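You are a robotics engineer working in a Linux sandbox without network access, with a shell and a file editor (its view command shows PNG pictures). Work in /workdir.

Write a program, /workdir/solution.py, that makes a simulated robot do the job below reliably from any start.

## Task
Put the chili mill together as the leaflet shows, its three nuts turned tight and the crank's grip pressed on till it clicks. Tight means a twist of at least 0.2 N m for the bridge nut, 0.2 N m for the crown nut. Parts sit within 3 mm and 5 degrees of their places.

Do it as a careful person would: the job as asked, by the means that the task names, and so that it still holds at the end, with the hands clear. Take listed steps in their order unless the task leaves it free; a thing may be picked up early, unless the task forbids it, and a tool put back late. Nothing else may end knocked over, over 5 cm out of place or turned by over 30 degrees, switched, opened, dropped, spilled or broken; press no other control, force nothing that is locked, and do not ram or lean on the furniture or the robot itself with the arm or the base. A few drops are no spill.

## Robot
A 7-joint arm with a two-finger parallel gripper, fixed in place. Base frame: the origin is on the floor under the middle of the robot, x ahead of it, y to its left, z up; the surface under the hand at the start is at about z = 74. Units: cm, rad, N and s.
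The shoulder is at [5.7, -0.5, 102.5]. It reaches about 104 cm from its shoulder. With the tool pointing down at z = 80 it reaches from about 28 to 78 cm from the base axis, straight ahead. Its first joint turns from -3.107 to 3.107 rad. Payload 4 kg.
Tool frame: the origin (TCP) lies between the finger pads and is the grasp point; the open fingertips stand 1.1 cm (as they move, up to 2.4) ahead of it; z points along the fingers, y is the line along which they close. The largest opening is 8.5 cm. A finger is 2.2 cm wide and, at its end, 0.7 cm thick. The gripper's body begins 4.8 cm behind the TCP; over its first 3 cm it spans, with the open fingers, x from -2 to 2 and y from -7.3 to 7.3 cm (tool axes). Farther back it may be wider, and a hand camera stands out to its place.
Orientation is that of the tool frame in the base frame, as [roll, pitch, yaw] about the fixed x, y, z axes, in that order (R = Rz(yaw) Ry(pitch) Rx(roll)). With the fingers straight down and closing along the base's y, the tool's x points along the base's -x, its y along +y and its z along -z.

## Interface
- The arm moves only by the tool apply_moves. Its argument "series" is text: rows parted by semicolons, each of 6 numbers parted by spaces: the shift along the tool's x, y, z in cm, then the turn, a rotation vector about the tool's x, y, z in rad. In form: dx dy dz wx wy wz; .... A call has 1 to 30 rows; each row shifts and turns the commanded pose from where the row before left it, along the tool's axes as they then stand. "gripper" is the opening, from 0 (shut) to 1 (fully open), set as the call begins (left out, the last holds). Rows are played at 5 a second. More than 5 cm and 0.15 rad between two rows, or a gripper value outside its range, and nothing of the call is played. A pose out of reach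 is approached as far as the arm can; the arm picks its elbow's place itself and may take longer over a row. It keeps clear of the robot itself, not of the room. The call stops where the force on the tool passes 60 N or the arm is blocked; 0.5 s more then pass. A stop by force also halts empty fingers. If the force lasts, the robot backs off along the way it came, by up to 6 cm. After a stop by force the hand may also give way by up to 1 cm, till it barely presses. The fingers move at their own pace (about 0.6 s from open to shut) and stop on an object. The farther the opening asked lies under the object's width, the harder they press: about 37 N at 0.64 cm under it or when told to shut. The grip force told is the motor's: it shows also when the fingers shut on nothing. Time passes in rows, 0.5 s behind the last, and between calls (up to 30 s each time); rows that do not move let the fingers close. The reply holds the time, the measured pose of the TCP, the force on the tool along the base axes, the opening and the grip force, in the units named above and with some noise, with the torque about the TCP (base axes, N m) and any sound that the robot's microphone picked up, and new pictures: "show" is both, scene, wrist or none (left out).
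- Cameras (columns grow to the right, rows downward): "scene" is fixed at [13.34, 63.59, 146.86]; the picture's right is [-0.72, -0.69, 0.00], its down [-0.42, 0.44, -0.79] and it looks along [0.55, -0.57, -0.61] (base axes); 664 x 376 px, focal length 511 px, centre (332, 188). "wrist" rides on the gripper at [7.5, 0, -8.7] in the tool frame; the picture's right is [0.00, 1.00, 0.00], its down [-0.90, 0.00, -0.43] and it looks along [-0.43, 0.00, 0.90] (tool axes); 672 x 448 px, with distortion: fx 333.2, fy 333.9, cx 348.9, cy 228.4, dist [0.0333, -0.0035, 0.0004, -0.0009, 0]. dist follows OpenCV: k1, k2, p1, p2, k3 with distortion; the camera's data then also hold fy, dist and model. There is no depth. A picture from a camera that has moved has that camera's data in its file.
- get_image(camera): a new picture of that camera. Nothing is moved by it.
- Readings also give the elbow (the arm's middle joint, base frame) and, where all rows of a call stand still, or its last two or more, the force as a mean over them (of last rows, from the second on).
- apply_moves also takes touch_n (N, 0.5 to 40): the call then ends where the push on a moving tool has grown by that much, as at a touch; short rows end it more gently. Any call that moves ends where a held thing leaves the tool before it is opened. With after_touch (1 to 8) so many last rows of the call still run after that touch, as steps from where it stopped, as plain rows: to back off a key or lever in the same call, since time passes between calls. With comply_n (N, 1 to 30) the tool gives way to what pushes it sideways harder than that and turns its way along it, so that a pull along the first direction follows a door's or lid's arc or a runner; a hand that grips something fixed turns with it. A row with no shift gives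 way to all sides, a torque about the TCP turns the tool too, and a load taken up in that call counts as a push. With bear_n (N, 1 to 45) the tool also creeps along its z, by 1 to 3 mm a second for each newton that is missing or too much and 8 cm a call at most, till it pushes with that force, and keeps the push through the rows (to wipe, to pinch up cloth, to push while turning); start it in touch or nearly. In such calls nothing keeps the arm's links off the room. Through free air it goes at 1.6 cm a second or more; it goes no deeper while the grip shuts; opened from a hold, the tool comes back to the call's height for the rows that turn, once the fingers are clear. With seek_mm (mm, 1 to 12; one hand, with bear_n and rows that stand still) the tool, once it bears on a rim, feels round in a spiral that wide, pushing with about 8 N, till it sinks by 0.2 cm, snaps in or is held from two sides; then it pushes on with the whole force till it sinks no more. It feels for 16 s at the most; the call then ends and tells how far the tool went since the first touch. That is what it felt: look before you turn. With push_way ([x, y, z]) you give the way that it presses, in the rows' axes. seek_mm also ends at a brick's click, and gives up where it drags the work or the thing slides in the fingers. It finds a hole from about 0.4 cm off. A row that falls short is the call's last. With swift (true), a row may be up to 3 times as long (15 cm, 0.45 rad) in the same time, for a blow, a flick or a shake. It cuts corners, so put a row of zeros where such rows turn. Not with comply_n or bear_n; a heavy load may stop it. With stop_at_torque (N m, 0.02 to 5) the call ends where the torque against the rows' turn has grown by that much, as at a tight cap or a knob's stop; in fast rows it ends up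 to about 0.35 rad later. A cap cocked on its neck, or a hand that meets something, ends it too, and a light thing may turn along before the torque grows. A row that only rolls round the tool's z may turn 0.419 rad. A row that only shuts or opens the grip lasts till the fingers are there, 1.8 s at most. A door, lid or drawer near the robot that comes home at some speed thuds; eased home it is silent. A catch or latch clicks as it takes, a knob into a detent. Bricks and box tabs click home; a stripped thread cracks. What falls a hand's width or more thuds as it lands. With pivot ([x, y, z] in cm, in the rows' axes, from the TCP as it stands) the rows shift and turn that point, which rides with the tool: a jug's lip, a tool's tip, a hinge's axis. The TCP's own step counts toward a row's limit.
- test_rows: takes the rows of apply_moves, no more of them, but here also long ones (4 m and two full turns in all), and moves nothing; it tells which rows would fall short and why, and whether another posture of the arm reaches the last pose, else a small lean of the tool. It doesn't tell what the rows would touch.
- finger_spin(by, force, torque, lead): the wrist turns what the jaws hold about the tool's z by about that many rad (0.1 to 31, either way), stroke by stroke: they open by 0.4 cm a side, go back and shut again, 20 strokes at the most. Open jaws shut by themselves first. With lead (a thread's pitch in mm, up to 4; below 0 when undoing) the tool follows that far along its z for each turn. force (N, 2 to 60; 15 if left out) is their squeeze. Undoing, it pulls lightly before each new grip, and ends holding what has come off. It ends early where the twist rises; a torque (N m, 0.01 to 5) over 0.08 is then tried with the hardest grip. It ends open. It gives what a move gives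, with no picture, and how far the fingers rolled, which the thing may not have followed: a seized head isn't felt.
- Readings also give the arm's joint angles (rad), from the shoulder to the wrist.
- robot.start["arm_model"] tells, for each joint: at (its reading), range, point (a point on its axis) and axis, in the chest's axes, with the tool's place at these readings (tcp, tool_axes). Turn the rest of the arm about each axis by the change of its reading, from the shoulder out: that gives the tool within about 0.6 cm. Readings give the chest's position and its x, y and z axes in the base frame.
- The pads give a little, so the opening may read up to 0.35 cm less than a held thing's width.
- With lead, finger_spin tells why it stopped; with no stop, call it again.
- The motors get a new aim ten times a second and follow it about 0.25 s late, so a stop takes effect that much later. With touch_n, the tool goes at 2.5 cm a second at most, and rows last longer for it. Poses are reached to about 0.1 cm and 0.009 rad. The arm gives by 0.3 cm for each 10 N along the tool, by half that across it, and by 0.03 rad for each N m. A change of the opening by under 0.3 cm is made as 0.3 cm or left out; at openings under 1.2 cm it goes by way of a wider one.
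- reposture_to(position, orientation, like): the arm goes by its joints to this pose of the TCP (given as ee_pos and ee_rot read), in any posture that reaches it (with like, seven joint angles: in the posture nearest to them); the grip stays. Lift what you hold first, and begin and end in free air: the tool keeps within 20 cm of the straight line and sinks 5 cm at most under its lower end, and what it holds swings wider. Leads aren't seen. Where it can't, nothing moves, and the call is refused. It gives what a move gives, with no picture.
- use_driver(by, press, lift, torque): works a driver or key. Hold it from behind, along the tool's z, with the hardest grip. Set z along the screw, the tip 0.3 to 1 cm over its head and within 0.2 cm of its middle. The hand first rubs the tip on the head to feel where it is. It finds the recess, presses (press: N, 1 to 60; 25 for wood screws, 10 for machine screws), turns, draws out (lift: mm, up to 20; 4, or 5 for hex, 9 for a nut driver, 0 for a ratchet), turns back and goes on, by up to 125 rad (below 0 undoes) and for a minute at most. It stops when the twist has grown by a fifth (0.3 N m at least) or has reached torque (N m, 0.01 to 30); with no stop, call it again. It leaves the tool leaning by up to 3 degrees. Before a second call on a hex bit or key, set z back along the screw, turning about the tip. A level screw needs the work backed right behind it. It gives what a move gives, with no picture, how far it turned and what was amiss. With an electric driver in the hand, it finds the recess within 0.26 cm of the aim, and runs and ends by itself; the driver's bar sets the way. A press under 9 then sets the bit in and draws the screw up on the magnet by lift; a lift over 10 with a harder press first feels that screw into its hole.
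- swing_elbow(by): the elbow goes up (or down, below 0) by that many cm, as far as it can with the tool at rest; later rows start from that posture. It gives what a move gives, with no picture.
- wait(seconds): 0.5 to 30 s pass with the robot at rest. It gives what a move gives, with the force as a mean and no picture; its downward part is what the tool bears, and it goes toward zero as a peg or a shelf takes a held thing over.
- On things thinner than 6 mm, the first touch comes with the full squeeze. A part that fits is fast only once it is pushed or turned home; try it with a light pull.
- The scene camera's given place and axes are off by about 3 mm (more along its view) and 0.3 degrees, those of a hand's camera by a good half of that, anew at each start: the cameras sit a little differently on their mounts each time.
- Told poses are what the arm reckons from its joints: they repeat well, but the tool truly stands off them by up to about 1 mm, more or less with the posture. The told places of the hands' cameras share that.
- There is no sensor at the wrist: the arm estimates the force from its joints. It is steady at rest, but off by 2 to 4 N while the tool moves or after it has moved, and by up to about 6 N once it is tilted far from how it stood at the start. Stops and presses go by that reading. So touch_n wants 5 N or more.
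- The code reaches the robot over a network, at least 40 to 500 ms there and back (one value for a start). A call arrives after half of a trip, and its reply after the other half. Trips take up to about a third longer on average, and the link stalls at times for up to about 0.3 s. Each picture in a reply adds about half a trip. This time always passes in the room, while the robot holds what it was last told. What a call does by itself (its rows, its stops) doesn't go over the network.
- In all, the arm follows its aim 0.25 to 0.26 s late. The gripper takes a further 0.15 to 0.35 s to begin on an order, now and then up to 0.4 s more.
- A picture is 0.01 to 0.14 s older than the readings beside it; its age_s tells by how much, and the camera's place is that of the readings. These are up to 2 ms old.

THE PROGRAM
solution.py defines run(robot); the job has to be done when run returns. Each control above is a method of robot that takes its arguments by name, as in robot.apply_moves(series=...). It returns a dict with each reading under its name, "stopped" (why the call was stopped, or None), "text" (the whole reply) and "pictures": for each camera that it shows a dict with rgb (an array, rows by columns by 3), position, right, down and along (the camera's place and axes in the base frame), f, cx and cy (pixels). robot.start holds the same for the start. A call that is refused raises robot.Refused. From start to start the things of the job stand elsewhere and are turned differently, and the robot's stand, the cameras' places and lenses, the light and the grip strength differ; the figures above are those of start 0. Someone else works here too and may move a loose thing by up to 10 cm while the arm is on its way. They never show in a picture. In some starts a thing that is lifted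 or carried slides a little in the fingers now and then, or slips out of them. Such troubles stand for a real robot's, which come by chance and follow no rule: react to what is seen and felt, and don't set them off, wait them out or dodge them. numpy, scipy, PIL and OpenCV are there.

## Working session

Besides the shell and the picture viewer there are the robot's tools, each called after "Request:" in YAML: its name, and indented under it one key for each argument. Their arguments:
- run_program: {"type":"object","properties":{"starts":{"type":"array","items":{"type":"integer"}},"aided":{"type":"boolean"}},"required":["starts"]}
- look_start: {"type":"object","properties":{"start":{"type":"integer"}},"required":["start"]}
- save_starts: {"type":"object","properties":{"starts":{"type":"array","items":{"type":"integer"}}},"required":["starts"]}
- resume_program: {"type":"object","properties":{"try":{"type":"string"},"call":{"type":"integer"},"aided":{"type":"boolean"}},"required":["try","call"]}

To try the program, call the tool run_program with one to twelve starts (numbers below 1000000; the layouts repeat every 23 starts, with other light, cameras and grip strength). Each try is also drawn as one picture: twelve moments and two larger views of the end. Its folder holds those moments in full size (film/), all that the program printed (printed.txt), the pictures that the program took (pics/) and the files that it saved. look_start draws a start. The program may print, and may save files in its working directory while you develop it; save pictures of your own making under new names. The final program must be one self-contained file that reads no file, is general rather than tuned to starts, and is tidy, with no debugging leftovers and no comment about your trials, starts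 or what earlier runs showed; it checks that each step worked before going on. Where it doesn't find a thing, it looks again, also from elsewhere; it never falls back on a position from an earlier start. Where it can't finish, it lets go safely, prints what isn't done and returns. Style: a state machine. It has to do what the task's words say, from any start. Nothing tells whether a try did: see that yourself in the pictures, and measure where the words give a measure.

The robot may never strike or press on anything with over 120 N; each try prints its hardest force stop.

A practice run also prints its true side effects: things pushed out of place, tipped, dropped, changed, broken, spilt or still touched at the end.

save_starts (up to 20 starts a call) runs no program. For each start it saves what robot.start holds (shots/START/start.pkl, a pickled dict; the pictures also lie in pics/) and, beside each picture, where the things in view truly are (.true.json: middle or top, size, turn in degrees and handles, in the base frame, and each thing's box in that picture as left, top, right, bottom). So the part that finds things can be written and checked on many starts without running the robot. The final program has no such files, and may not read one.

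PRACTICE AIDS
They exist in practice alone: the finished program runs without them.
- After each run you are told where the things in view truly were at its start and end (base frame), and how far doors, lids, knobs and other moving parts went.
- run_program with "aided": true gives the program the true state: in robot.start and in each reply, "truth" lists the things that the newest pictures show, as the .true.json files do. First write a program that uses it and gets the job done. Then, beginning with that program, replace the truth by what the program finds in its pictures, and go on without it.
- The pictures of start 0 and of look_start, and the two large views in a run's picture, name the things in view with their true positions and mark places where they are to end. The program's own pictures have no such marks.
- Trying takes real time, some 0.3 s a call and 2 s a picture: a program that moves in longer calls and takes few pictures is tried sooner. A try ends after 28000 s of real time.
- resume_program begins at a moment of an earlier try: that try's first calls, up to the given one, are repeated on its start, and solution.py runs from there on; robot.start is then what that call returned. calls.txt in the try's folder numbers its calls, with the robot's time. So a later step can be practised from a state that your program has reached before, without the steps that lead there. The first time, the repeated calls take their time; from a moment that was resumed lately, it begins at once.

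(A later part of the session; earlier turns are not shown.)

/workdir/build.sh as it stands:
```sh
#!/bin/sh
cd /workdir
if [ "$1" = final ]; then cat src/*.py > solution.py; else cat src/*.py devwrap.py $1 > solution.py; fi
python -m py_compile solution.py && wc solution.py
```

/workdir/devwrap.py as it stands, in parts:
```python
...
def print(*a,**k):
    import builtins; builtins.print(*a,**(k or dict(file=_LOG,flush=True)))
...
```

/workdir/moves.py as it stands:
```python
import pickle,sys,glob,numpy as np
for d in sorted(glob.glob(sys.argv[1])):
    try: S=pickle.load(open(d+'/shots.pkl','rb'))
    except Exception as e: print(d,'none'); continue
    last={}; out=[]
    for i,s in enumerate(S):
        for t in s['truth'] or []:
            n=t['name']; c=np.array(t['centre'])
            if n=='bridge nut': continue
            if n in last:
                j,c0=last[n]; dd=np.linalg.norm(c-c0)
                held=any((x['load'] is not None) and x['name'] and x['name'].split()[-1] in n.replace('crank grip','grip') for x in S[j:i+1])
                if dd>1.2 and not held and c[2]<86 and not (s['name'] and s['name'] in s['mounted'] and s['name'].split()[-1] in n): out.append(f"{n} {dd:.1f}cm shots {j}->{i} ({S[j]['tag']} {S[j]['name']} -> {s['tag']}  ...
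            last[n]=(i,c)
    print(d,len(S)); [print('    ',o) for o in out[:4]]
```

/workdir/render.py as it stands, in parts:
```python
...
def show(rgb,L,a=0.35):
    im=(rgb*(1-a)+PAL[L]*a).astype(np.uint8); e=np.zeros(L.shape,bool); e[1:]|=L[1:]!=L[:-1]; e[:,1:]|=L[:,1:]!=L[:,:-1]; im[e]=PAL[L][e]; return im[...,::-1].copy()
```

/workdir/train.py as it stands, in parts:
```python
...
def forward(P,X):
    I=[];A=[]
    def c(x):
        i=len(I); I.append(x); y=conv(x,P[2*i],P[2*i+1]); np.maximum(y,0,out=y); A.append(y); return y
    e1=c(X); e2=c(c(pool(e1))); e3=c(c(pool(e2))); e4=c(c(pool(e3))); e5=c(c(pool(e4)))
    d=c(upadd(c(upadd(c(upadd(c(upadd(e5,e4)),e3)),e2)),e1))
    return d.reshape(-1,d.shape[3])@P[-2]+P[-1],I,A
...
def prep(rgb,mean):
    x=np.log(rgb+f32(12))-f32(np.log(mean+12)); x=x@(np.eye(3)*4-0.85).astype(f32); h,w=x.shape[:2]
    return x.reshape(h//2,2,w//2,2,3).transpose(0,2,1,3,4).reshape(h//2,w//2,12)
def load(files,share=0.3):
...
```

```bash
cd /workdir; export OPENBLAS_NUM_THREADS=1; timeout 560 python tplan.py "range(23)" 2>&1 | cut -c1-330; cat train3.log; tail -n 2 train2.log
```

```text
0 13s grip p40 c0.6+2.8+0.3 e0.0
1 12s **till NONE shift (0, array([36., 38., 74.]), array([0., 0., 1.])) way ['crown']
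2 15s till p16 c0.5+1.9+0.5 e5.4; **grip NONE shift (90, array([50., 16., 77.]), array([1., 0., 0.])) way []
3 15s **crank NONE shift (24, array([59., 13., 75.]), array([0., 0., 1.])) way []; grip p56 c1.1+0.8+0.8 e0.0
4 14s grip p-56 c0.9+0.6+1.9 e0.0
case to [63.992 19.075 75.12 ] 179.67016601687453 ['cone'] 0.8642690181732178
[58.05   6.267 75.2  ]
case to [63.992 19.075 75.12 ] 179.67016601687453 [] 1.618152379989624
0.8377580409572782 [ 0.167  0.719 -0.675] [74.605 17.804 85.43 ] 0.7512545016086357 6.153148889541626
5 19s **till NONE shift (0, array([36., 40., 74.]), array([0., 0., 1.])) way ['hopper']
6 18s **till NONE shift (0, array([ 36., -18.,  74.]), array([0., 0., 1.])) way ['second nut']; grip p-56 c0.9+1.0+2.3 e0.0
7 18s **till NONE shift (0, array([ 52., -16.,  75.]), array([0., 0., 1.])) way ['grip']; grip p56 c1.1+1.4+0.8 e0.0
8 15s bridge p32 c1.0+1.7+0.4 e0.0; **second nut NONE shift (-48, array([ 48., -25.,  75.]), array([0., 0., 1.])) way []; **crown NONE shift (16, array([ 40., -33.,  75.]), array([0., 0., 1.])) way []; grip p56 c0.9+0.9+0.9 e0.0
9 14s 
10 12s sleeve p56 c1.4+0.4+1.1 e0.0; grip p56 c1.1+1.1+0.9 e0.0
11 16s crank p24 c1.0+2.9+0.2 e0.0; grip p56 c0.9+2.1+0.9 e0.0
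12 21s **till NONE shift (0, array([57.,  2., 75.]), array([0., 0., 1.])) way ['sleeve']; **crown NONE shift (145, array([ 50., -34.,  76.]), array([1., 0., 0.])) way []
13 16s **till NONE shift (0, array([36., 18., 74.]), array([0., 0., 1.])) way ['crown']; grip p-56 c1.1+2.0+2.3 e0.0
14 13s grip p-56 c1.3+3.4+1.6 e0.0
15 14s **sleeve NONE shift (-90, array([65.,  5., 76.]), array([-1.,  0.,  0.])) way []; **grip NONE shift (90, array([ 50., -31.,  77.]), array([1., 0., 0.])) way []
16 13s 
17 16s grip p-56 c1.1+2.9+2.3 e0.0
18 15s grip p-48 c0.8+1.1+1.7 e0.0
19 17s **till NONE shift (0, array([59., 17., 75.]), array([0., 0., 1.])) way ['second nut']; grip p-48 c0.8+1.2+1.9 e0.0
20 13s bridge p32 c1.0+1.7+0.4 e0.0; grip p-32 c0.5+1.8+1.9 e0.0
21 15s till p0 c0.0+0.3+2.5 e4.8; crank p-8 c0.5+2.4+0.4 e0.0
22 15s **grip NONE shift (-90, array([49., 41., 77.]), array([-1.,  0.,  0.])) way []
1311
500 45 0.3623 [89, 91, 83, 72, 76, 54, 32, 80, 42, 38, 53, 48, 87, 86, 52, 53, 64, 46, 77, 86, 48]
1000 90 0.3467 [87, 91, 79, 73, 73, 42, 26, 79, 56, 40, 55, 49, 86, 82, 53, 55, 68, 44, 82, 87, 47]
1500 137 0.3289 [89, 92, 79, 80, 78, 51, 35, 76, 48, 33, 58, 49, 89, 90, 51, 63, 69, 43, 81, 90, 50]
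2000 190 0.3183 [89, 91, 68, 77, 79, 56, 36, 82, 40, 37, 60, 51, 85, 84, 55, 40, 70, 49, 73, 87, 46]
2500 261 0.3183 [87, 91, 73, 74, 77, 49, 26, 73, 47, 46, 62, 51, 89, 86, 54, 58, 61, 47, 82, 82, 49]
3000 317 0.3167 [88, 91, 77, 77, 77, 52, 31, 83, 53, 39, 58, 51, 87, 82, 50, 54, 64, 43, 82, 89, 44]
3500 373 0.3088 [86, 92, 76, 77, 74, 44, 30, 81, 58, 42, 64, 53, 84, 84, 53, 49, 71, 52, 78, 88, 47]
4000 429 0.3053 [88, 91, 80, 81, 81, 56, 36, 83, 50, 39, 57, 57, 89, 82, 55, 59, 75, 47, 79, 89, 50]
29500 3056 0.1427 [94, 95, 89, 87, 87, 71, 52, 89, 76, 64, 78, 69, 93, 87, 77, 78, 82, 62, 90, 90, 66]
30000 3111 0.1383 [95, 95, 90, 88, 86, 71, 51, 88, 69, 67, 77, 66, 93, 89, 68, 79, 82, 68, 85, 90, 67]
```

```bash
cd /workdir; export OPENBLAS_NUM_THREADS=1; cat > chk.py <<'E'
import train as T,numpy as np,pickle,glob,cv2,sys
z=np.load(sys.argv[1]); P=[z[f'arr_{i}'] for i in range(28)]
def predict(rgb):
    h,w=rgb.shape[:2]; H,W=-(-h//32)*32,-(-w//32)*32; x=np.pad(rgb,((0,H-h),(0,W-w),(0,0)),mode='edge').astype(np.float32)
    X=np.zeros((1,H//2+2,W//2+2,12),np.float32); X[0,1:-1,1:-1]=T.prep(x,float(rgb.mean()))
    return T.forward(P,X)[0].reshape(H//2+2,W//2+2,-1)[1:1+h//2,1:1+w//2]
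if __name__=='__main__':
  out={}
  for f in sorted(glob.glob(sys.argv[2])):
    d=pickle.load(open(f,'rb')); acc=[]
    for a,b,tag in d[::int(sys.argv[3])]:
        a=cv2.imdecode(a,-1); b=cv2.imdecode(b,-1)[::2,::2]; p=predict(a).argmax(-1); b=b[:p.shape[0],:p.shape[1]]; k=b<255; acc.append((p==b)[k].mean())
    out[f]=acc; print(f,np.percentile(acc,[0,10,50]).round(2),flush=True)
  pickle.dump(out,open('v/chk.pkl','wb'))
E
python chk.py net2.npz 'train/01[1567]*.pkl' 4
```

```text
train/011_start14.pkl [0.99 0.99 0.99]
train/011_start15.pkl [0.98 0.98 0.99]
train/011_start16.pkl [0.98 0.98 0.99]
train/011_start17.pkl [0.98 0.98 0.99]
train/011_start18.pkl [0.97 0.98 0.99]
train/011_start19.pkl [0.96 0.97 0.98]
train/011_start20.pkl [0.97 0.98 0.99]
train/011_start21.pkl [0.98 0.98 0.99]
train/011_start22.pkl [0.99 0.99 0.99]
train/015_start0.pkl [0.87 0.94 0.97]
train/015_start1.pkl [0.92 0.96 0.97]
train/015_start10.pkl [0.88 0.94 0.97]
train/015_start12.pkl [0.92 0.94 0.98]
train/015_start15.pkl [0.91 0.96 0.98]
train/015_start18.pkl [0.89 0.93 0.96]
train/015_start2.pkl [0.96 0.96 0.99]
train/015_start20.pkl [0.89 0.92 0.96]
train/015_start3.pkl [0.95 0.97 0.99]
train/015_start5.pkl [0.93 0.95 0.97]
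train/015_start6.pkl [0.95 0.96 0.96]
train/015_start8.pkl [0.94 0.95 0.96]
train/016_start49.pkl [0.95 0.96 0.98]
train/016_start50.pkl [0.93 0.96 0.98]
train/016_start51.pkl [0.92 0.95 0.98]
train/016_start53.pkl [0.95 0.96 0.98]
train/016_start54.pkl [0.95 0.96 0.98]
train/016_start57.pkl [0.9  0.94 0.97]
train/016_start58.pkl [0.96 0.96 0.98]
train/016_start59.pkl [0.84 0.94 0.97]
train/016_start60.pkl [0.93 0.96 0.98]
train/016_start61.pkl [0.92 0.96 0.98]
train/016_start62.pkl [0.94 0.96 0.97]
train/016_start67.pkl [0.92 0.96 0.97]
train/017_start100.pkl [0.85 0.96 0.98]
train/017_start101.pkl [0.86 0.94 0.98]
train/017_start102.pkl [0.7  0.89 0.98]
train/017_start103.pkl [0.92 0.95 0.98]
train/017_start104.pkl [0.86 0.93 0.98]
train/017_start105.pkl [0.84 0.94 0.98]
train/017_start106.pkl [0.9  0.94 0.98]
train/017_start107.pkl [0.89 0.94 0.98]
train/017_start108.pkl [0.88 0.94 0.99]
train/017_start109.pkl [0.9  0.94 0.97]
train/017_start110.pkl [0.73 0.91 0.98]
train/017_start111.pkl [0.9  0.94 0.98]
```

```bash
cd /workdir; export OPENBLAS_NUM_THREADS=1; cat > chk2.py <<'E'
import sys; net=sys.argv[1]
import chk,pickle,numpy as np,cv2
from render import show,sheet
o=pickle.load(open('v/chk.pkl','rb')); L=sorted((a,f,4*i) for f,v in o.items() for i,a in enumerate(v)); ims=[]
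for a,f,i in [L[k] for k in eval(sys.argv[2])]:
    x,l,tag=pickle.load(open(f,'rb'))[i]; x=cv2.imdecode(x,-1); l=cv2.imdecode(l,-1); p=chk.predict(x).argmax(-1).astype(np.uint8).repeat(2,0).repeat(2,1); print(a,f,i,tag)
    ims+=[cv2.resize(show(x,l),(504,336),interpolation=cv2.INTER_AREA),cv2.resize(show(x,p),(504,336),interpolation=cv2.INTER_AREA)]
cv2.imwrite('v/s.png',np.vstack([np.hstack(ims[k:k+4]) for k in range(0,len(ims),4)]))
E
python chk2.py net2.npz "[0,1,3,6,12,24,50,90]"; tail -n 3 train3.log
```

```text
0.6975822267047683 train/017_start102.pkl 32 take
0.7254578246392897 train/017_start110.pkl 48 take
0.8404539757693914 train/016_start59.pkl 12 plan_mounting
0.8577450093899979 train/017_start104.pkl 16 take
0.8849701183771981 train/017_start108.pkl 16 take
0.9110836226274557 train/017_start110.pkl 8 align
0.9300774382305969 train/015_start10.pkl 60 survey
0.9481010928961748 train/017_start103.pkl 40 align
3500 373 0.3088 [86, 92, 76, 77, 74, 44, 30, 81, 58, 42, 64, 53, 84, 84, 53, 49, 71, 52, 78, 88, 47]
4000 429 0.3053 [88, 91, 80, 81, 81, 56, 36, 83, 50, 39, 57, 57, 89, 82, 55, 59, 75, 47, 79, 89, 50]
4500 487 0.311 [89, 92, 78, 78, 79, 56, 31, 82, 51, 48, 66, 57, 91, 86, 56, 63, 76, 46, 78, 91, 52]
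```

View /workdir/v/s.png

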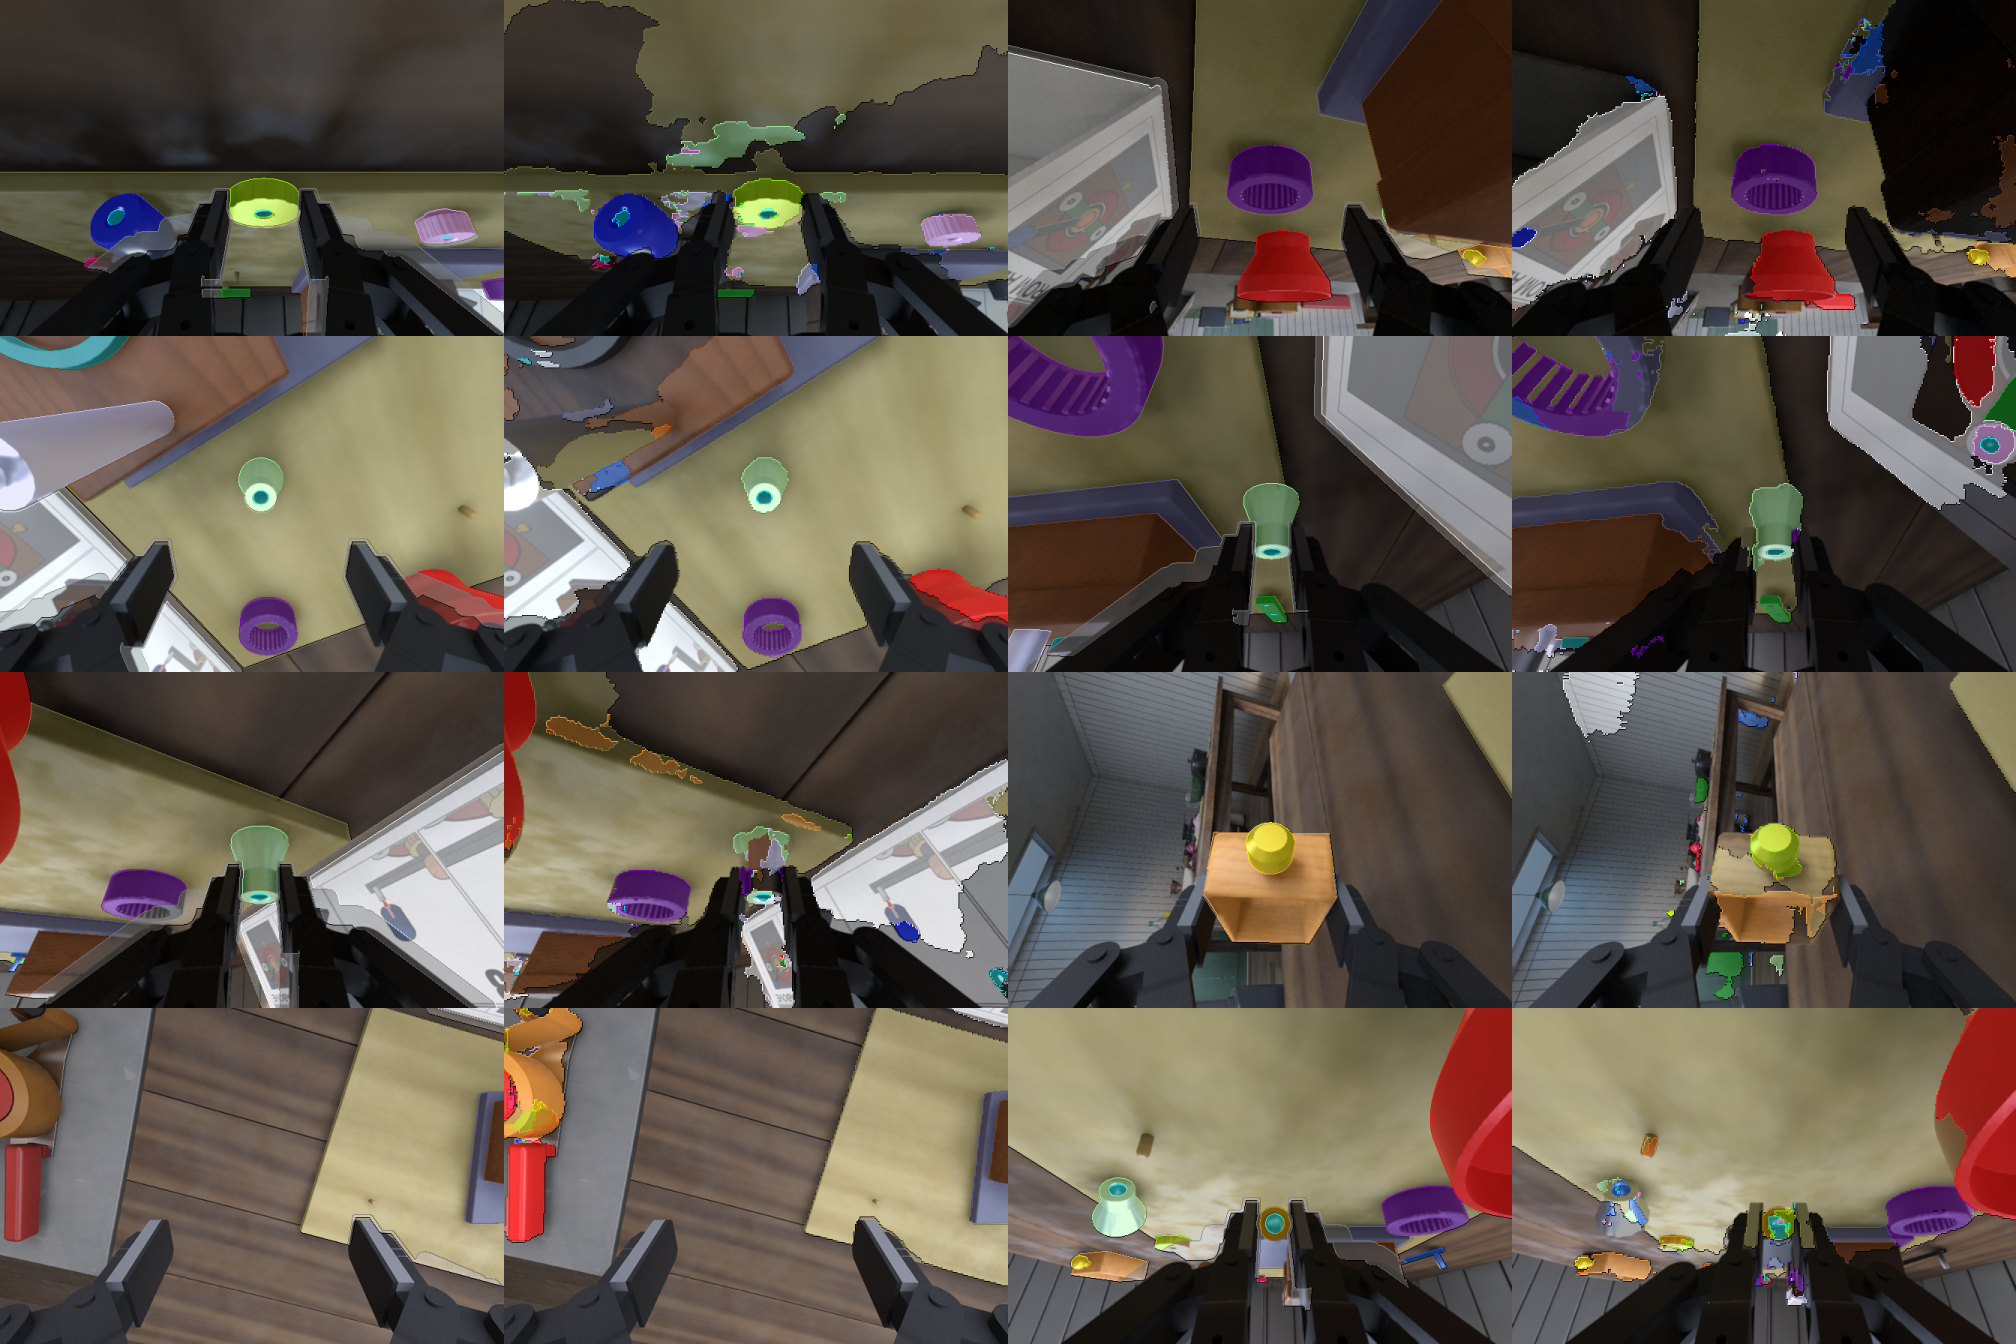

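```bash
cd /workdir; ./build.sh; tail -n 1 train3.log
```

```text
  3221  14479 231646 solution.py
5000 562 0.3003 [90, 92, 80, 81, 80, 57, 36, 82, 59, 38, 58, 59, 88, 80, 50, 60, 75, 44, 82, 88, 49]
```

Request:
run_program:
  starts: [115,116,117,121,124,125,132,133,134,135,136,137]
  aided: true

```text
start 115: the program ran to its end; ended at 1443 s after 374 calls; force stops 0; side effects: none; picture: runs/018_start115/film.png
truly, at the start (base frame, cm): mill case middle [67.2, -0.8, 84.3], turned -90.0 degrees; spice till middle [45.6, 4.6, 75.5], turned 1.0 degrees; cone burr middle [68.7, 13.2, 76.8], turned -90.0 degrees; ring burr middle [74.0, 22.3, 76.2], turned 62.0 degrees; spacer sleeve middle [54.1, 30.1, 75.7], turned -58.0 degrees; mill hopper middle [72.9, 33.4, 76.9], turned -98.0 degrees; mill bridge middle [76.7, -21.3, 76.6], turned -90.0 degrees; thrust washer middle [60.7, -26.8, 76.2], turned -90.0 degrees; setting collar middle [46.6, -29.3, 74.5], turned 47.0 degrees; mill crank middle [69.2, -19.7, 77.0], turned -90.0 degrees; bridge nut middle [44.4, -11.3, 74.7], turned 30.0 degrees; bridge nut middle [58.0, -16.3, 75.9], turned 87.0 degrees; crown nut middle [44.3, -16.3, 75.1], turned 166.0 degrees; crank grip middle [54.3, -9.8, 76.6], turned -146.0 degrees; mill board middle [65.2, -0.8, 75.2], turned -90.0 degrees
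truly, at the end (base frame, cm): mill case middle [67.2, -0.7, 84.3], turned -90.0 degrees; spice till middle [68.1, -0.8, 78.2], turned -90.0 degrees; cone burr middle [69.7, -0.8, 83.3], turned -108.0 degrees; ring burr middle [69.6, -0.8, 82.7], turned 139.0 degrees; spacer sleeve middle [69.7, -0.7, 86.6], turned -167.0 degrees; mill hopper middle [69.7, -0.8, 85.3], turned -39.0 degrees; mill bridge middle [69.7, -0.8, 88.9], turned 90.0 degrees; setting collar middle [69.7, -0.7, 90.3], turned -42.0 degrees; mill crank middle [72.3, -3.7, 92.6], turned -50.0 degrees; bridge nut middle [69.7, -6.4, 90.0], turned 65.0 degrees; bridge nut middle [69.7, 5.0, 90.0], turned 96.0 degrees; crown nut middle [69.7, -0.7, 93.5], turned -144.0 degrees; crank grip middle [74.9, -6.8, 94.4], turned 163.0 degrees; mill board middle [65.2, -0.7, 75.2], turned -90.0 degrees

start 116: the program ran to its end; ended at 1308 s after 379 calls; force stops 0; side effects: none; picture: runs/018_start116/film.png
truly, at the start (base frame, cm): mill case middle [62.1, 14.2, 84.3], turned -90.0 degrees; spice till middle [41.1, 25.9, 76.2], turned -11.0 degrees; cone burr middle [56.0, 45.6, 76.2], turned -140.0 degrees; ring burr middle [71.3, 30.2, 76.2], turned 40.0 degrees; spacer sleeve middle [55.3, 28.1, 76.9], turned 36.0 degrees; mill hopper middle [65.4, 41.2, 78.1], turned 83.0 degrees; mill bridge middle [71.7, -6.3, 76.6], turned -90.0 degrees; thrust washer middle [55.7, -11.8, 76.2], turned -90.0 degrees; setting collar middle [43.2, -8.7, 75.3], turned 35.0 degrees; mill crank middle [64.2, -4.1, 76.6], turned -2.0 degrees; bridge nut middle [45.1, -18.0, 74.7], turned 1.0 degrees; bridge nut middle [50.1, -14.7, 75.9], turned -135.0 degrees; crown nut middle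 [48.1, 14.9, 76.3], turned 10.0 degrees; crank grip middle [41.1, 4.5, 75.4], turned -151.0 degrees
truly, at the end (base frame, cm): mill case middle [62.2, 14.2, 84.3], turned -90.0 degrees; spice till middle [63.1, 14.3, 78.2], turned -90.0 degrees; cone burr middle [64.8, 14.2, 83.3], turned 136.0 degrees; ring burr middle [64.7, 14.2, 82.7], turned -79.0 degrees; spacer sleeve middle [64.7, 14.2, 86.6], turned -76.0 degrees; mill hopper middle [64.6, 14.3, 85.3], turned -41.0 degrees; mill bridge middle [64.8, 14.2, 88.9], turned 90.0 degrees; setting collar middle [64.7, 14.3, 90.3], turned 73.0 degrees; mill crank middle [67.3, 11.3, 92.6], turned -50.0 degrees; bridge nut middle [64.7, 19.9, 90.0], turned -151.0 degrees; bridge nut middle [64.7, 8.5, 90.0], turned -115.0 degrees; crown nut middle [64.7, 14.2, 93.5], turned 124.0 degrees; crank grip middle [69.9, 8.2, 94.4], turned 165.0 degrees; mill board middle [60.2, 14.2, 75.2], turned -90.0 degrees

start 117: the program ran to its end; ended at 2251 s after 795 calls; force stops 0; side effects: none; picture: runs/018_start117/film.png
truly, at the start (base frame, cm): mill case middle [67.2, -10.8, 84.3], turned -90.0 degrees; spice till middle [48.2, 5.6, 76.5], turned -13.0 degrees; cone burr middle [61.3, 21.0, 76.1], turned 29.0 degrees; ring burr middle [71.8, 3.9, 76.2], turned 89.0 degrees; spacer sleeve middle [56.5, 17.1, 76.9], turned -173.0 degrees; mill hopper middle [73.7, 22.3, 77.5], turned -173.0 degrees; mill bridge middle [76.7, -31.3, 76.6], turned -90.0 degrees; thrust washer middle [60.7, -36.8, 76.2], turned -90.0 degrees; setting collar middle [51.6, -29.7, 75.7], turned 140.0 degrees; mill crank middle [67.5, -24.9, 76.6], turned 58.0 degrees; bridge nut middle [53.1, -10.4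, 75.9], turned 118.0 degrees; bridge nut middle [45.5, -30.8, 74.7], turned -145.0 degrees; crown nut middle [45.7, -11.8, 75.1], turned -65.0 degrees; crank grip middle [51.8, -16.9, 76.6], turned 95.0 degrees; mill board middle [65.2, -10.8, 75.2], turned -90.0 degrees
truly, at the end (base frame, cm): mill case middle [67.5, -13.4, 84.3], turned -74.0 degrees; spice till middle [68.2, -13.3, 78.2], turned -74.0 degrees; cone burr middle [69.9, -12.8, 83.3], turned -42.0 degrees; ring burr middle [69.9, -12.8, 82.7], turned 30.0 degrees; spacer sleeve middle [69.9, -12.7, 86.6], turned 84.0 degrees; mill hopper middle [69.8, -12.8, 85.3], turned -146.0 degrees; mill bridge middle [69.9, -12.8, 88.9], turned -75.0 degrees; setting collar middle [70.0, -12.7, 90.3], turned 74.0 degrees; mill crank middle [73.1, -15.0, 92.6], turned -36.0 degrees; bridge nut middle [68.4, -7.2, 90.0], turned 110.0 degrees; bridge nut middle [71.4, -18.2, 90.0], turned 167.0 degrees; crown nut middle [69.9, -12.7, 93.5], turned -32.0 degrees; crank grip middle [76.4, -17.3, 94.4], turned 89.0 degrees; mill board middle [65.2, -10.8, 75.2], turned -90.0 degrees; leaflet middle [92.2, 18.2, 87.3], turned -90.0 degrees

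start 121: the program ran to its end; ended at 1568 s after 490 calls; force stops 0; side effects: none; picture: runs/018_start121/film.png
truly, at the start (base frame, cm): mill case middle [62.2, -5.8, 84.3], turned -90.0 degrees; spice till middle [41.7, -10.7, 76.3], turned -64.0 degrees; cone burr middle [74.9, -2.5, 76.8], turned -114.0 degrees; ring burr middle [56.4, 12.5, 76.2], turned 122.0 degrees; spacer sleeve middle [54.4, 18.4, 76.9], turned -179.0 degrees; mill hopper middle [66.2, 24.1, 78.1], turned 170.0 degrees; mill bridge middle [71.7, -26.3, 76.6], turned -90.0 degrees; thrust washer middle [55.7, -31.8, 76.2], turned -90.0 degrees; setting collar middle [54.2, -17.6, 75.7], turned 38.0 degrees; mill crank middle [56.1, -40.1, 75.4], turned 168.0 degrees; bridge nut middle [46.9, 8.8, 75.9], turned 177.0 degrees; bridge nut middle [49.1, -3.1, 75.9], turned -86.0 degrees; crown nut middle [48.3, -27.5, 76.3], turned 42.0 degrees; crank grip middle [39.1, -36.1, 75.4], turned 30.0 degrees; mill board middle [60.2, -5.8, 75.2], turned -90.0 degrees
truly, at the end (base frame, cm): mill case middle [62.2, -5.8, 84.3], turned -90.0 degrees; spice till middle [63.1, -5.8, 78.2], turned -90.0 degrees; cone burr middle [64.8, -5.8, 83.3], turned -180.0 degrees; ring burr middle [64.7, -5.8, 82.7], turned 35.0 degrees; spacer sleeve middle [64.8, -5.8, 86.6], turned -141.0 degrees; mill hopper middle [64.7, -5.9, 85.3], turned 45.0 degrees; mill bridge middle [64.8, -5.8, 88.9], turned 90.0 degrees; setting collar middle [64.7, -5.7, 90.3], turned -172.0 degrees; mill crank middle [67.3, -8.7, 92.6], turned -49.0 degrees; bridge nut middle [64.7, -0.1, 90.0], turned 126.0 degrees; bridge nut middle [64.7, -11.5, 90.0], turned 177.0 degrees; crown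 nut middle [64.7, -5.8, 93.5], turned 1.0 degrees; crank grip middle [70.0, -11.8, 94.4], turned -106.0 degrees; mill board middle [60.2, -5.8, 75.2], turned -90.0 degrees

start 124: the program ran to its end; ended at 1346 s after 423 calls; force stops 0; side effects: none; picture: runs/018_start124/film.png
truly, at the start (base frame, cm): mill case middle [62.2, -0.8, 84.3], turned -90.0 degrees; spice till middle [51.6, 29.6, 76.7], turned 156.0 degrees; cone burr middle [60.8, 10.9, 76.8], turned -126.0 degrees; ring burr middle [72.7, 12.8, 76.2], turned 8.0 degrees; spacer sleeve middle [43.2, 6.3, 75.7], turned 119.0 degrees; mill hopper middle [66.5, 27.4, 78.1], turned 71.0 degrees; mill bridge middle [71.7, -21.3, 76.6], turned -90.0 degrees; thrust washer middle [55.7, -26.8, 76.2], turned -90.0 degrees; setting collar middle [54.9, -33.3, 74.5], turned -104.0 degrees; mill crank middle [63.1, -24.6, 76.8], turned -159.0 degrees; bridge nut middle [47.2, 12.0, 75.9], turned 108.0 degrees; bridge nut middle [47.8, -5.7, 75.9], turned 71.0 degrees; crown nut middle [41.1, -5.2, 75.1], turned -121.0 degrees; crank grip middle [43.4, -35.0, 75.4], turned 50.0 degrees
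truly, at the end (base frame, cm): mill case middle [62.2, -0.8, 84.3], turned -90.0 degrees; spice till middle [63.1, -0.8, 78.2], turned -90.0 degrees; cone burr middle [64.7, -0.8, 83.3], turned -45.0 degrees; ring burr middle [64.7, -0.8, 82.7], turned 175.0 degrees; spacer sleeve middle [64.7, -0.8, 86.6], turned 92.0 degrees; mill hopper middle [64.7, -0.7, 85.3], turned -58.0 degrees; mill bridge middle [64.8, -0.8, 88.9], turned -90.0 degrees; setting collar middle [64.8, -0.8, 90.3], turned -49.0 degrees; mill crank middle [67.3, -3.8, 92.6], turned -50.0 degrees; bridge nut middle [64.7, -6.5, 90.0], turned -14.0 degrees; bridge nut middle [64.7, 4.9, 90.0], turned 121.0 degrees; crown nut middle [64.7, -0.8, 93.5], turned -177.0 degrees; crank grip middle [69.9, -6.9, 94.4], turned 175.0 degrees; mill board middle [60.2, -0.8, 75.2], turned -90.0 degrees

start 125: the program ran to its end; ended at 1636 s after 491 calls; force stops 0; side effects: none; picture: runs/018_start125/film.png
truly, at the start (base frame, cm): mill case middle [62.2, -25.8, 84.3], turned -90.0 degrees; spice till middle [45.5, -18.5, 76.7], turned -90.0 degrees; cone burr middle [61.9, -8.3, 76.8], turned -136.0 degrees; ring burr middle [69.7, -4.7, 76.2], turned 174.0 degrees; spacer sleeve middle [41.3, -4.1, 74.8], turned 93.0 degrees; mill hopper middle [60.8, 6.3, 77.6], turned -17.0 degrees; mill bridge middle [71.7, -46.3, 76.6], turned -90.0 degrees; thrust washer middle [55.7, -51.8, 76.2], turned -90.0 degrees; setting collar middle [44.8, -37.9, 75.7], turned 135.0 degrees; mill crank middle [62.8, -47.0, 77.0], turned -62.0 degrees; bridge nut middle [52.2, -43.9, 75.9], turned 121.0 degrees; bridge nut middle [47.2, -27.1, 75.9], turned 36.0 degrees; crown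 nut middle [42.0, -50.1, 75.1], turned -27.0 degrees; crank grip middle [46.2, -45.1, 76.6], turned 25.0 degrees
truly, at the end (base frame, cm): mill case middle [62.2, -25.8, 84.3], turned -90.0 degrees; spice till middle [62.8, -25.8, 78.2], turned -91.0 degrees; cone burr middle [64.8, -25.8, 83.3], turned -128.0 degrees; ring burr middle [64.8, -25.8, 82.7], turned 88.0 degrees; mill hopper middle [64.9, -25.9, 85.3], turned -151.0 degrees; mill bridge middle [64.7, -25.8, 88.9], turned -91.0 degrees; setting collar middle [64.7, -25.8, 90.3], turned 84.0 degrees; mill crank middle [67.3, -28.7, 92.6], turned -49.0 degrees; bridge nut middle [64.7, -20.1, 90.0], turned 155.0 degrees; bridge nut middle [64.7, -31.5, 90.0], turned -110.0 degrees; crown nut middle [64.7, -25.8, 93.5], turned -80.0 degrees; crank grip middle [70.0, -31.8, 94.4], turned 87.0 degrees; mill board middle [60.2, -25.8, 75.2], turned -90.0 degrees; leaflet middle [87.8, 2.5, 87.3], turned -89.0 degrees

start 132: the program ran to its end; ended at 2304 s after 944 calls; force stops 0; side effects: none; picture: runs/018_start132/film.png
truly, at the start (base frame, cm): mill case middle [62.2, -5.8, 84.3], turned -90.0 degrees; spice till middle [48.7, 18.6, 76.7], turned -25.0 degrees; cone burr middle [58.8, 5.4, 76.8], turned 74.0 degrees; ring burr middle [71.2, 8.7, 76.2], turned -90.0 degrees; spacer sleeve middle [43.3, 5.8, 75.7], turned 75.0 degrees; mill hopper middle [68.5, 20.3, 78.1], turned -36.0 degrees; mill bridge middle [71.7, -26.3, 76.6], turned -90.0 degrees; thrust washer middle [55.7, -31.8, 76.2], turned -90.0 degrees; setting collar middle [54.0, -38.3, 74.5], turned -102.0 degrees; mill crank middle [74.8, -5.3, 76.6], turned 101.0 degrees; bridge nut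 middle [39.7, -28.0, 74.7], turned 82.0 degrees; bridge nut middle [49.1, -23.6, 75.9], turned 46.0 degrees; crown nut middle [45.2, -37.5, 75.1], turned 136.0 degrees; crank grip middle [42.8, -16.6, 75.9], turned -179.0 degrees; mill board middle [60.2, -5.8, 75.2], turned -90.0 degrees
truly, at the end (base frame, cm): mill case middle [62.9, -5.0, 84.3], turned -96.0 degrees; spice till middle [63.8, -5.2, 78.2], turned -96.0 degrees; cone burr middle [65.5, -5.2, 83.3], turned 153.0 degrees; ring burr middle [65.5, -5.2, 82.7], turned 76.0 degrees; spacer sleeve middle [65.5, -5.3, 86.6], turned 118.0 degrees; mill hopper middle [65.6, -5.1, 85.3], turned -163.0 degrees; mill bridge middle [65.4, -5.2, 88.9], turned -96.0 degrees; setting collar middle [65.5, -5.2, 90.3], turned 33.0 degrees; mill crank middle [74.8, -5.3, 76.6], turned 101.0 degrees; bridge nut middle [66.1, 0.4, 90.0], turned 94.0 degrees; bridge nut middle [64.9, -10.9, 90.0], turned 12.0 degrees; crown nut middle [45.2, -37.5, 75.1], turned 136.0 degrees; crank grip middle [42.7, -16.6, 75.9], turned -173.0 degrees; mill board middle [60.2, -5.8, 75.2], turned -90.0 degrees; leaflet middle [87.2, 23.2, 87.3], turned -90.0 degrees

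start 133: the program ran to its end; ended at 1374 s after 378 calls; force stops 0; side effects: none; picture: runs/018_start133/film.png
truly, at the start (base frame, cm): mill case middle [62.1, 4.2, 84.3], turned -90.0 degrees; spice till middle [43.8, 14.0, 76.7], turned 47.0 degrees; cone burr middle [63.3, 15.9, 76.8], turned -70.0 degrees; ring burr middle [71.2, 18.7, 76.2], turned -90.0 degrees; spacer sleeve middle [51.6, 22.8, 76.9], turned -22.0 degrees; mill hopper middle [65.8, 32.3, 78.1], turned 39.0 degrees; mill bridge middle [71.7, -16.3, 76.6], turned -90.0 degrees; thrust washer middle [55.7, -21.8, 76.2], turned -90.0 degrees; setting collar middle [46.9, -11.5, 75.7], turned 134.0 degrees; mill crank middle [64.2, -29.2, 75.4], turned -162.0 degrees; bridge nut middle [39.5, -16.1, 74.7], turned -124.0 degrees; bridge nut middle [42.4, -1.6, 74.7], turned 127.0 degrees; crown nut middle [49.2, -5.5, 76.3], turned -11.0 degrees; crank grip middle [47.8, -34.3, 75.4], turned 62.0 degrees
truly, at the end (base frame, cm): mill case middle [62.1, 4.3, 84.3], turned -90.0 degrees; spice till middle [63.0, 4.4, 78.2], turned -90.0 degrees; cone burr middle [64.7, 4.3, 83.3], turned -24.0 degrees; ring burr middle [64.6, 4.3, 82.7], turned 76.0 degrees; spacer sleeve middle [64.6, 4.2, 86.6], turned 158.0 degrees; mill hopper middle [64.7, 4.3, 85.3], turned 121.0 degrees; mill bridge middle [64.6, 4.3, 88.9], turned -90.0 degrees; setting collar middle [64.6, 4.3, 90.3], turned 89.0 degrees; mill crank middle [67.3, 1.3, 92.6], turned -49.0 degrees; bridge nut middle [64.7, 10.0, 90.0], turned -123.0 degrees; bridge nut middle [64.7, -1.4, 90.0], turned 163.0 degrees; crown nut middle [64.7, 4.3, 93.5], turned -109.0 degrees; crank grip middle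 [69.9, -1.7, 94.4], turned -48.0 degrees; mill board middle [60.2, 4.2, 75.2], turned -90.0 degrees

start 134: the program ran to its end; ended at 2170 s after 705 calls; force stops 0; side effects: none; picture: runs/018_start134/film.png
truly, at the start (base frame, cm): mill case middle [62.2, -0.8, 84.3], turned -90.0 degrees; spice till middle [55.1, 15.2, 76.7], turned -62.0 degrees; cone burr middle [58.3, 26.8, 76.8], turned -177.0 degrees; ring burr middle [71.2, 13.7, 76.2], turned -90.0 degrees; spacer sleeve middle [45.5, 25.1, 76.9], turned 44.0 degrees; mill hopper middle [70.2, 26.3, 78.1], turned 178.0 degrees; mill bridge middle [71.7, -21.3, 76.6], turned -90.0 degrees; thrust washer middle [55.7, -26.8, 76.2], turned -90.0 degrees; setting collar middle [37.2, -12.6, 74.5], turned 161.0 degrees; mill crank middle [65.5, -36.0, 75.4], turned -64.0 degrees; bridge nut middle [46.4, 6.1, 75.9], turned 76.0 degrees; bridge nut middle [49.1, 0.3, 75.9], turned -14.0 degrees; crown nut middle [44.7, -19.2, 76.3], turned -119.0 degrees; crank grip middle [47.5, -33.0, 75.8], turned -39.0 degrees
truly, at the end (base frame, cm): mill case middle [62.1, -0.8, 84.3], turned -90.0 degrees; spice till middle [63.0, -0.9, 78.2], turned -90.0 degrees; cone burr middle [64.7, -0.8, 83.3], turned 155.0 degrees; ring burr middle [64.6, -0.7, 82.7], turned 71.0 degrees; mill hopper middle [64.6, -0.7, 85.3], turned 72.0 degrees; mill bridge middle [64.7, -0.7, 88.9], turned -91.0 degrees; thrust washer middle [55.7, -26.8, 76.2], turned -90.0 degrees; setting collar middle [37.2, -12.6, 74.5], turned 161.0 degrees; mill crank middle [65.5, -36.0, 75.4], turned -64.0 degrees; bridge nut middle [46.4, 6.1, 75.9], turned 76.0 degrees; bridge nut middle [64.7, 5.0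, 90.0], turned -65.0 degrees; crown nut middle [44.7, -19.2, 76.3], turned -119.0 degrees; crank grip middle [48.3, -33.3, 75.4], turned -20.0 degrees; mill board middle [60.2, -0.8, 75.2], turned -90.0 degrees; leaflet middle [87.9, 29.8, 87.3], turned -91.0 degrees

start 135: the program ran to its end; ended at 1477 s after 409 calls; force stops 0; side effects: none; picture: runs/018_start135/film.png
truly, at the start (base frame, cm): mill case middle [39.8, -55.1, 84.3], turned -135.0 degrees; spice till middle [27.3, -40.6, 76.5], turned 164.0 degrees; cone burr middle [47.0, -46.3, 76.8], turned -59.0 degrees; ring burr middle [55.6, -49.7, 76.2], turned 126.0 degrees; spacer sleeve middle [37.3, -37.4, 76.9], turned 103.0 degrees; mill hopper middle [53.9, -36.6, 78.1], turned 37.0 degrees; mill bridge middle [32.1, -76.4, 76.6], turned -135.0 degrees; thrust washer middle [16.9, -68.9, 76.2], turned -135.0 degrees; setting collar middle [5.3, -40.6, 74.5], turned 54.0 degrees; mill crank middle [19.9, -76.1, 76.3], turned -115.0 degrees; bridge nut middle [3.7, -65.0, 74.7], turned 83.0 degrees; bridge nut middle [17.1, -58.0, 75.9], turned -111.0 degrees; crown nut middle [20.8, -51.5, 76.3], turned 8.0 degrees; crank grip middle [11.3, -53.2, 75.4], turned 137.0 degrees; mill board middle [38.5, -53.7, 75.2], turned -135.0 degrees
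truly, at the end (base frame, cm): mill case middle [39.9, -55.2, 84.3], turned -135.0 degrees; spice till middle [40.5, -55.8, 78.2], turned -136.0 degrees; cone burr middle [41.7, -57.0, 83.3], turned 51.0 degrees; ring burr middle [41.7, -57.1, 82.7], turned 46.0 degrees; mill hopper middle [41.8, -57.2, 85.3], turned 91.0 degrees; mill bridge middle [41.7, -57.0, 88.9], turned -136.0 degrees; setting collar middle [41.7, -56.9, 90.3], turned -6.0 degrees; mill crank middle [41.3, -60.9, 92.6], turned -95.0 degrees; bridge nut middle [37.6, -61.0, 90.0], turned 107.0 degrees; bridge nut middle [45.7, -52.9, 90.0], turned -73.0 degrees; crown nut middle [41.7, -57.0, 93.5], turned 7.0 degrees; crank grip middle [41.0, -64.9, 94.4], turned 178.0 degrees; mill board middle [38.5, -53.8, 75.2], turned -135.0 degrees

start 136: the program ran to its end; ended at 1385 s after 422 calls; force stops 0; side effects: none; picture: runs/018_start136/film.png
truly, at the start (base frame, cm): mill case middle [67.2, -0.8, 84.3], turned -90.0 degrees; spice till middle [48.8, 15.9, 76.7], turned 140.0 degrees; cone burr middle [64.6, 11.2, 76.8], turned -34.0 degrees; ring burr middle [76.2, 13.7, 76.2], turned -90.0 degrees; spacer sleeve middle [57.0, 30.3, 75.7], turned -121.0 degrees; mill hopper middle [68.0, 28.9, 78.1], turned 29.0 degrees; mill bridge middle [76.7, -21.3, 76.6], turned -90.0 degrees; thrust washer middle [60.7, -26.8, 76.2], turned -90.0 degrees; setting collar middle [54.7, -23.6, 75.7], turned 7.0 degrees; mill crank middle [68.0, -12.3, 76.6], turned -178.0 degrees; bridge nut middle [46.6, -31.1, 74.7], turned -1.0 degrees; bridge nut middle [55.4, -32.0, 75.0], turned -71.0 degrees; crown nut middle [51.3, -5.7, 76.3], turned 68.0 degrees;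 crank grip middle [45.5, -16.9, 75.4], turned -144.0 degrees
truly, at the end (base frame, cm): mill case middle [67.2, -0.8, 84.3], turned -90.0 degrees; spice till middle [68.1, -0.6, 78.2], turned -90.0 degrees; cone burr middle [69.7, -0.8, 83.3], turned 35.0 degrees; ring burr middle [69.6, -0.8, 82.7], turned 19.0 degrees; spacer sleeve middle [69.7, -0.7, 86.6], turned -148.0 degrees; mill hopper middle [69.6, -0.7, 85.3], turned 94.0 degrees; mill bridge middle [69.7, -0.8, 88.9], turned -90.0 degrees; setting collar middle [69.8, -0.7, 90.3], turned -4.0 degrees; mill crank middle [72.2, -3.8, 92.6], turned -51.0 degrees; bridge nut middle [69.7, 4.9, 90.0], turned -48.0 degrees; bridge nut middle [69.7, -6.5, 90.0], turned -6.0 degrees; crown nut middle [69.7, -0.8, 93.5], turned 178.0 degrees; crank grip middle [74.8, -6.9, 94.4], turned -52.0 degrees; mill board middle [65.2, -0.8, 75.2], turned -90.0 degrees

start 137: the program ran to its end; ended at 1335 s after 391 calls; force stops 0; side effects: none; picture: runs/018_start137/film.png
truly, at the start (base frame, cm): mill case middle [62.1, 14.2, 84.3], turned -90.0 degrees; spice till middle [44.3, 31.6, 76.7], turned -27.0 degrees; cone burr middle [57.2, 34.1, 76.8], turned -144.0 degrees; ring burr middle [71.2, 28.7, 76.2], turned -90.0 degrees; spacer sleeve middle [47.3, 42.5, 76.9], turned -120.0 degrees; mill hopper middle [60.6, 43.9, 78.1], turned 107.0 degrees; mill bridge middle [71.7, -6.3, 76.6], turned -90.0 degrees; thrust washer middle [55.7, -11.8, 76.2], turned -90.0 degrees; setting collar middle [47.6, -14.2, 75.7], turned 1.0 degrees; mill crank middle [61.6, -18.5, 75.9], turned 147.0 degrees; bridge nut middle [42.2, -13.8, 74.7], turned 128.0 degrees; bridge nut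 middle [42.4, 7.3, 74.7], turned 47.0 degrees; crown nut middle [49.7, 21.5, 76.3], turned -74.0 degrees; crank grip middle [39.4, 2.1, 75.4], turned -166.0 degrees
truly, at the end (base frame, cm): mill case middle [62.2, 14.2, 84.3], turned -90.0 degrees; spice till middle [63.1, 14.3, 78.2], turned -89.0 degrees; cone burr middle [64.7, 14.2, 83.3], turned -180.0 degrees; ring burr middle [64.8, 14.2, 82.7], turned -174.0 degrees; spacer sleeve middle [64.8, 14.2, 86.6], turned 178.0 degrees; mill hopper middle [64.8, 14.3, 85.3], turned -19.0 degrees; mill bridge middle [64.8, 14.3, 88.9], turned 90.0 degrees; setting collar middle [64.8, 14.3, 90.3], turned -105.0 degrees; mill crank middle [67.3, 11.3, 92.6], turned -49.0 degrees; bridge nut middle [64.7, 19.9, 90.0], turned 125.0 degrees; bridge nut middle [64.7, 8.5, 90.0], turned -14.0 degrees; crown nut middle [64.7, 14.2, 93.5], turned -131.0 degrees; crank grip middle [70.0, 8.3, 94.4], turned -80.0 degrees; mill board middle [60.2, 14.2, 75.2], turned -90.0 degrees
```

```bash
cd /workdir; tail -n 2 train3.log; for r in runs/018_*; do echo $r $(grep -c . $r/log.txt) $(tail -n 1 $r/log.txt); grep TROUBLE $r/log.txt | uniq -c; done; python moves.py 'runs/018_*'
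```

```text
46000 5365 0.2143 [91, 93, 82, 85, 85, 61, 50, 86, 51, 54, 76, 63, 89, 88, 67, 70, 79, 68, 81, 91, 54]
46500 5415 0.2257 [92, 93, 85, 85, 84, 67, 44, 85, 60, 42, 73, 70, 90, 88, 66, 75, 77, 66, 85, 90, 52]
runs/018_start115 661 cpu 56.010007453
runs/018_start116 669 cpu 56.899400335
runs/018_start117 1397 cpu 154.693398197
      1 !! TROUBLE the arm did not get there: stopped in row 17: the held thing left the tool; the commanded pose is now the measured one
      1 !! TROUBLE the second nut does not get tight
      1 !! TROUBLE the case could not be made out
      1 !! TROUBLE the second nut could not be made out
      2 !! TROUBLE the second nut is not where it was
      1 !! TROUBLE the second nut could not be made out
      1 !! TROUBLE the second nut is not where it was
      1 !! TROUBLE the arm did not get there: stopped in row 16: the held thing left the tool; the commanded pose is now the measured one
      1 !! TROUBLE the arm did not get there: stopped in row 10: the held thing left the tool; the commanded pose is now the measured one
runs/018_start121 861 cpu 77.65910637
      1 !! TROUBLE the arm did not get there: stopped in row 10: the force on the tool changed by as much as was asked; the commanded pose now lies on the row's line, as far along as the tool got
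      1 !! TROUBLE the arm did not get there: stopped in row 4: the force on the tool changed by as much as was asked; the commanded pose now lies on the row's line, as far along as the tool got
runs/018_start124 736 cpu 66.239169778
      1 !! TROUBLE the arm did not get there: stopped in row 5: the held thing left the tool; the commanded pose is now the measured one
runs/018_start125 866 cpu 79.301887897
      1 !! TROUBLE the sleeve is not in sight
      1 !! TROUBLE the arm did not get there: stopped in row 4: the held thing left the tool; the commanded pose is now the measured one
runs/018_start132 1589 cpu 185.645183357
      4 !! TROUBLE the mill is not where it was
      1 !! TROUBLE the case could not be made out
      1 !! TROUBLE the bridge stands 0.7 cm out of its seat
      1 !! TROUBLE the bridge stands 0.8 cm out of its seat
      1 !! TROUBLE the first nut stands 0.9 cm out of its seat
      1 !! TROUBLE the case could not be made out
      2 !! TROUBLE the first nut could not be made out
      1 !! TROUBLE the second nut could not be made out
      2 !! TROUBLE the crank is not in sight
      1 !! TROUBLE the case could not be made out
      1 !! TROUBLE the crank is not in sight
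runs/018_start133 669 cpu 59.348275991
runs/018_start134 1254 cpu 146.839668464
      1 !! TROUBLE the arm did not get there: stopped in row 6: the held thing left the tool; the commanded pose is now the measured one
      1 !! TROUBLE the arm did not get there: stopped in row 4: the held thing left the tool; the commanded pose is now the measured one
      1 !! TROUBLE the first nut could not be made out
      3 !! TROUBLE the first nut does not get tight
     10 !! TROUBLE the first nut could not be made out
runs/018_start135 709 cpu 57.631557069
runs/018_start136 730 cpu 63.64111781
      1 !! TROUBLE there is no place to see the first nut from
runs/018_start137 693 cpu 57.415497254
runs/018_start115 105
runs/018_start116 106
runs/018_start117 279
     spacer sleeve 15.8cm shots 47->48 (take sleeve -> survey sleeve)
     mill case 2.6cm shots 91->92 (align second nut -> survey second nut)
     spice till 2.4cm shots 91->92 (align second nut -> survey second nut)
     mill hopper 2.1cm shots 91->92 (align second nut -> survey second nut)
runs/018_start121 134
runs/018_start124 121
     mill crank 4.3cm shots 87->88 (take crank -> survey crank)
runs/018_start125 150
runs/018_start132 361
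runs/018_start133 106
runs/018_start134 284
runs/018_start135 110
     ring burr 8.6cm shots 27->28 (plan_mounting ring -> plan_mounting ring)
runs/018_start136 122
runs/018_start137 109
```

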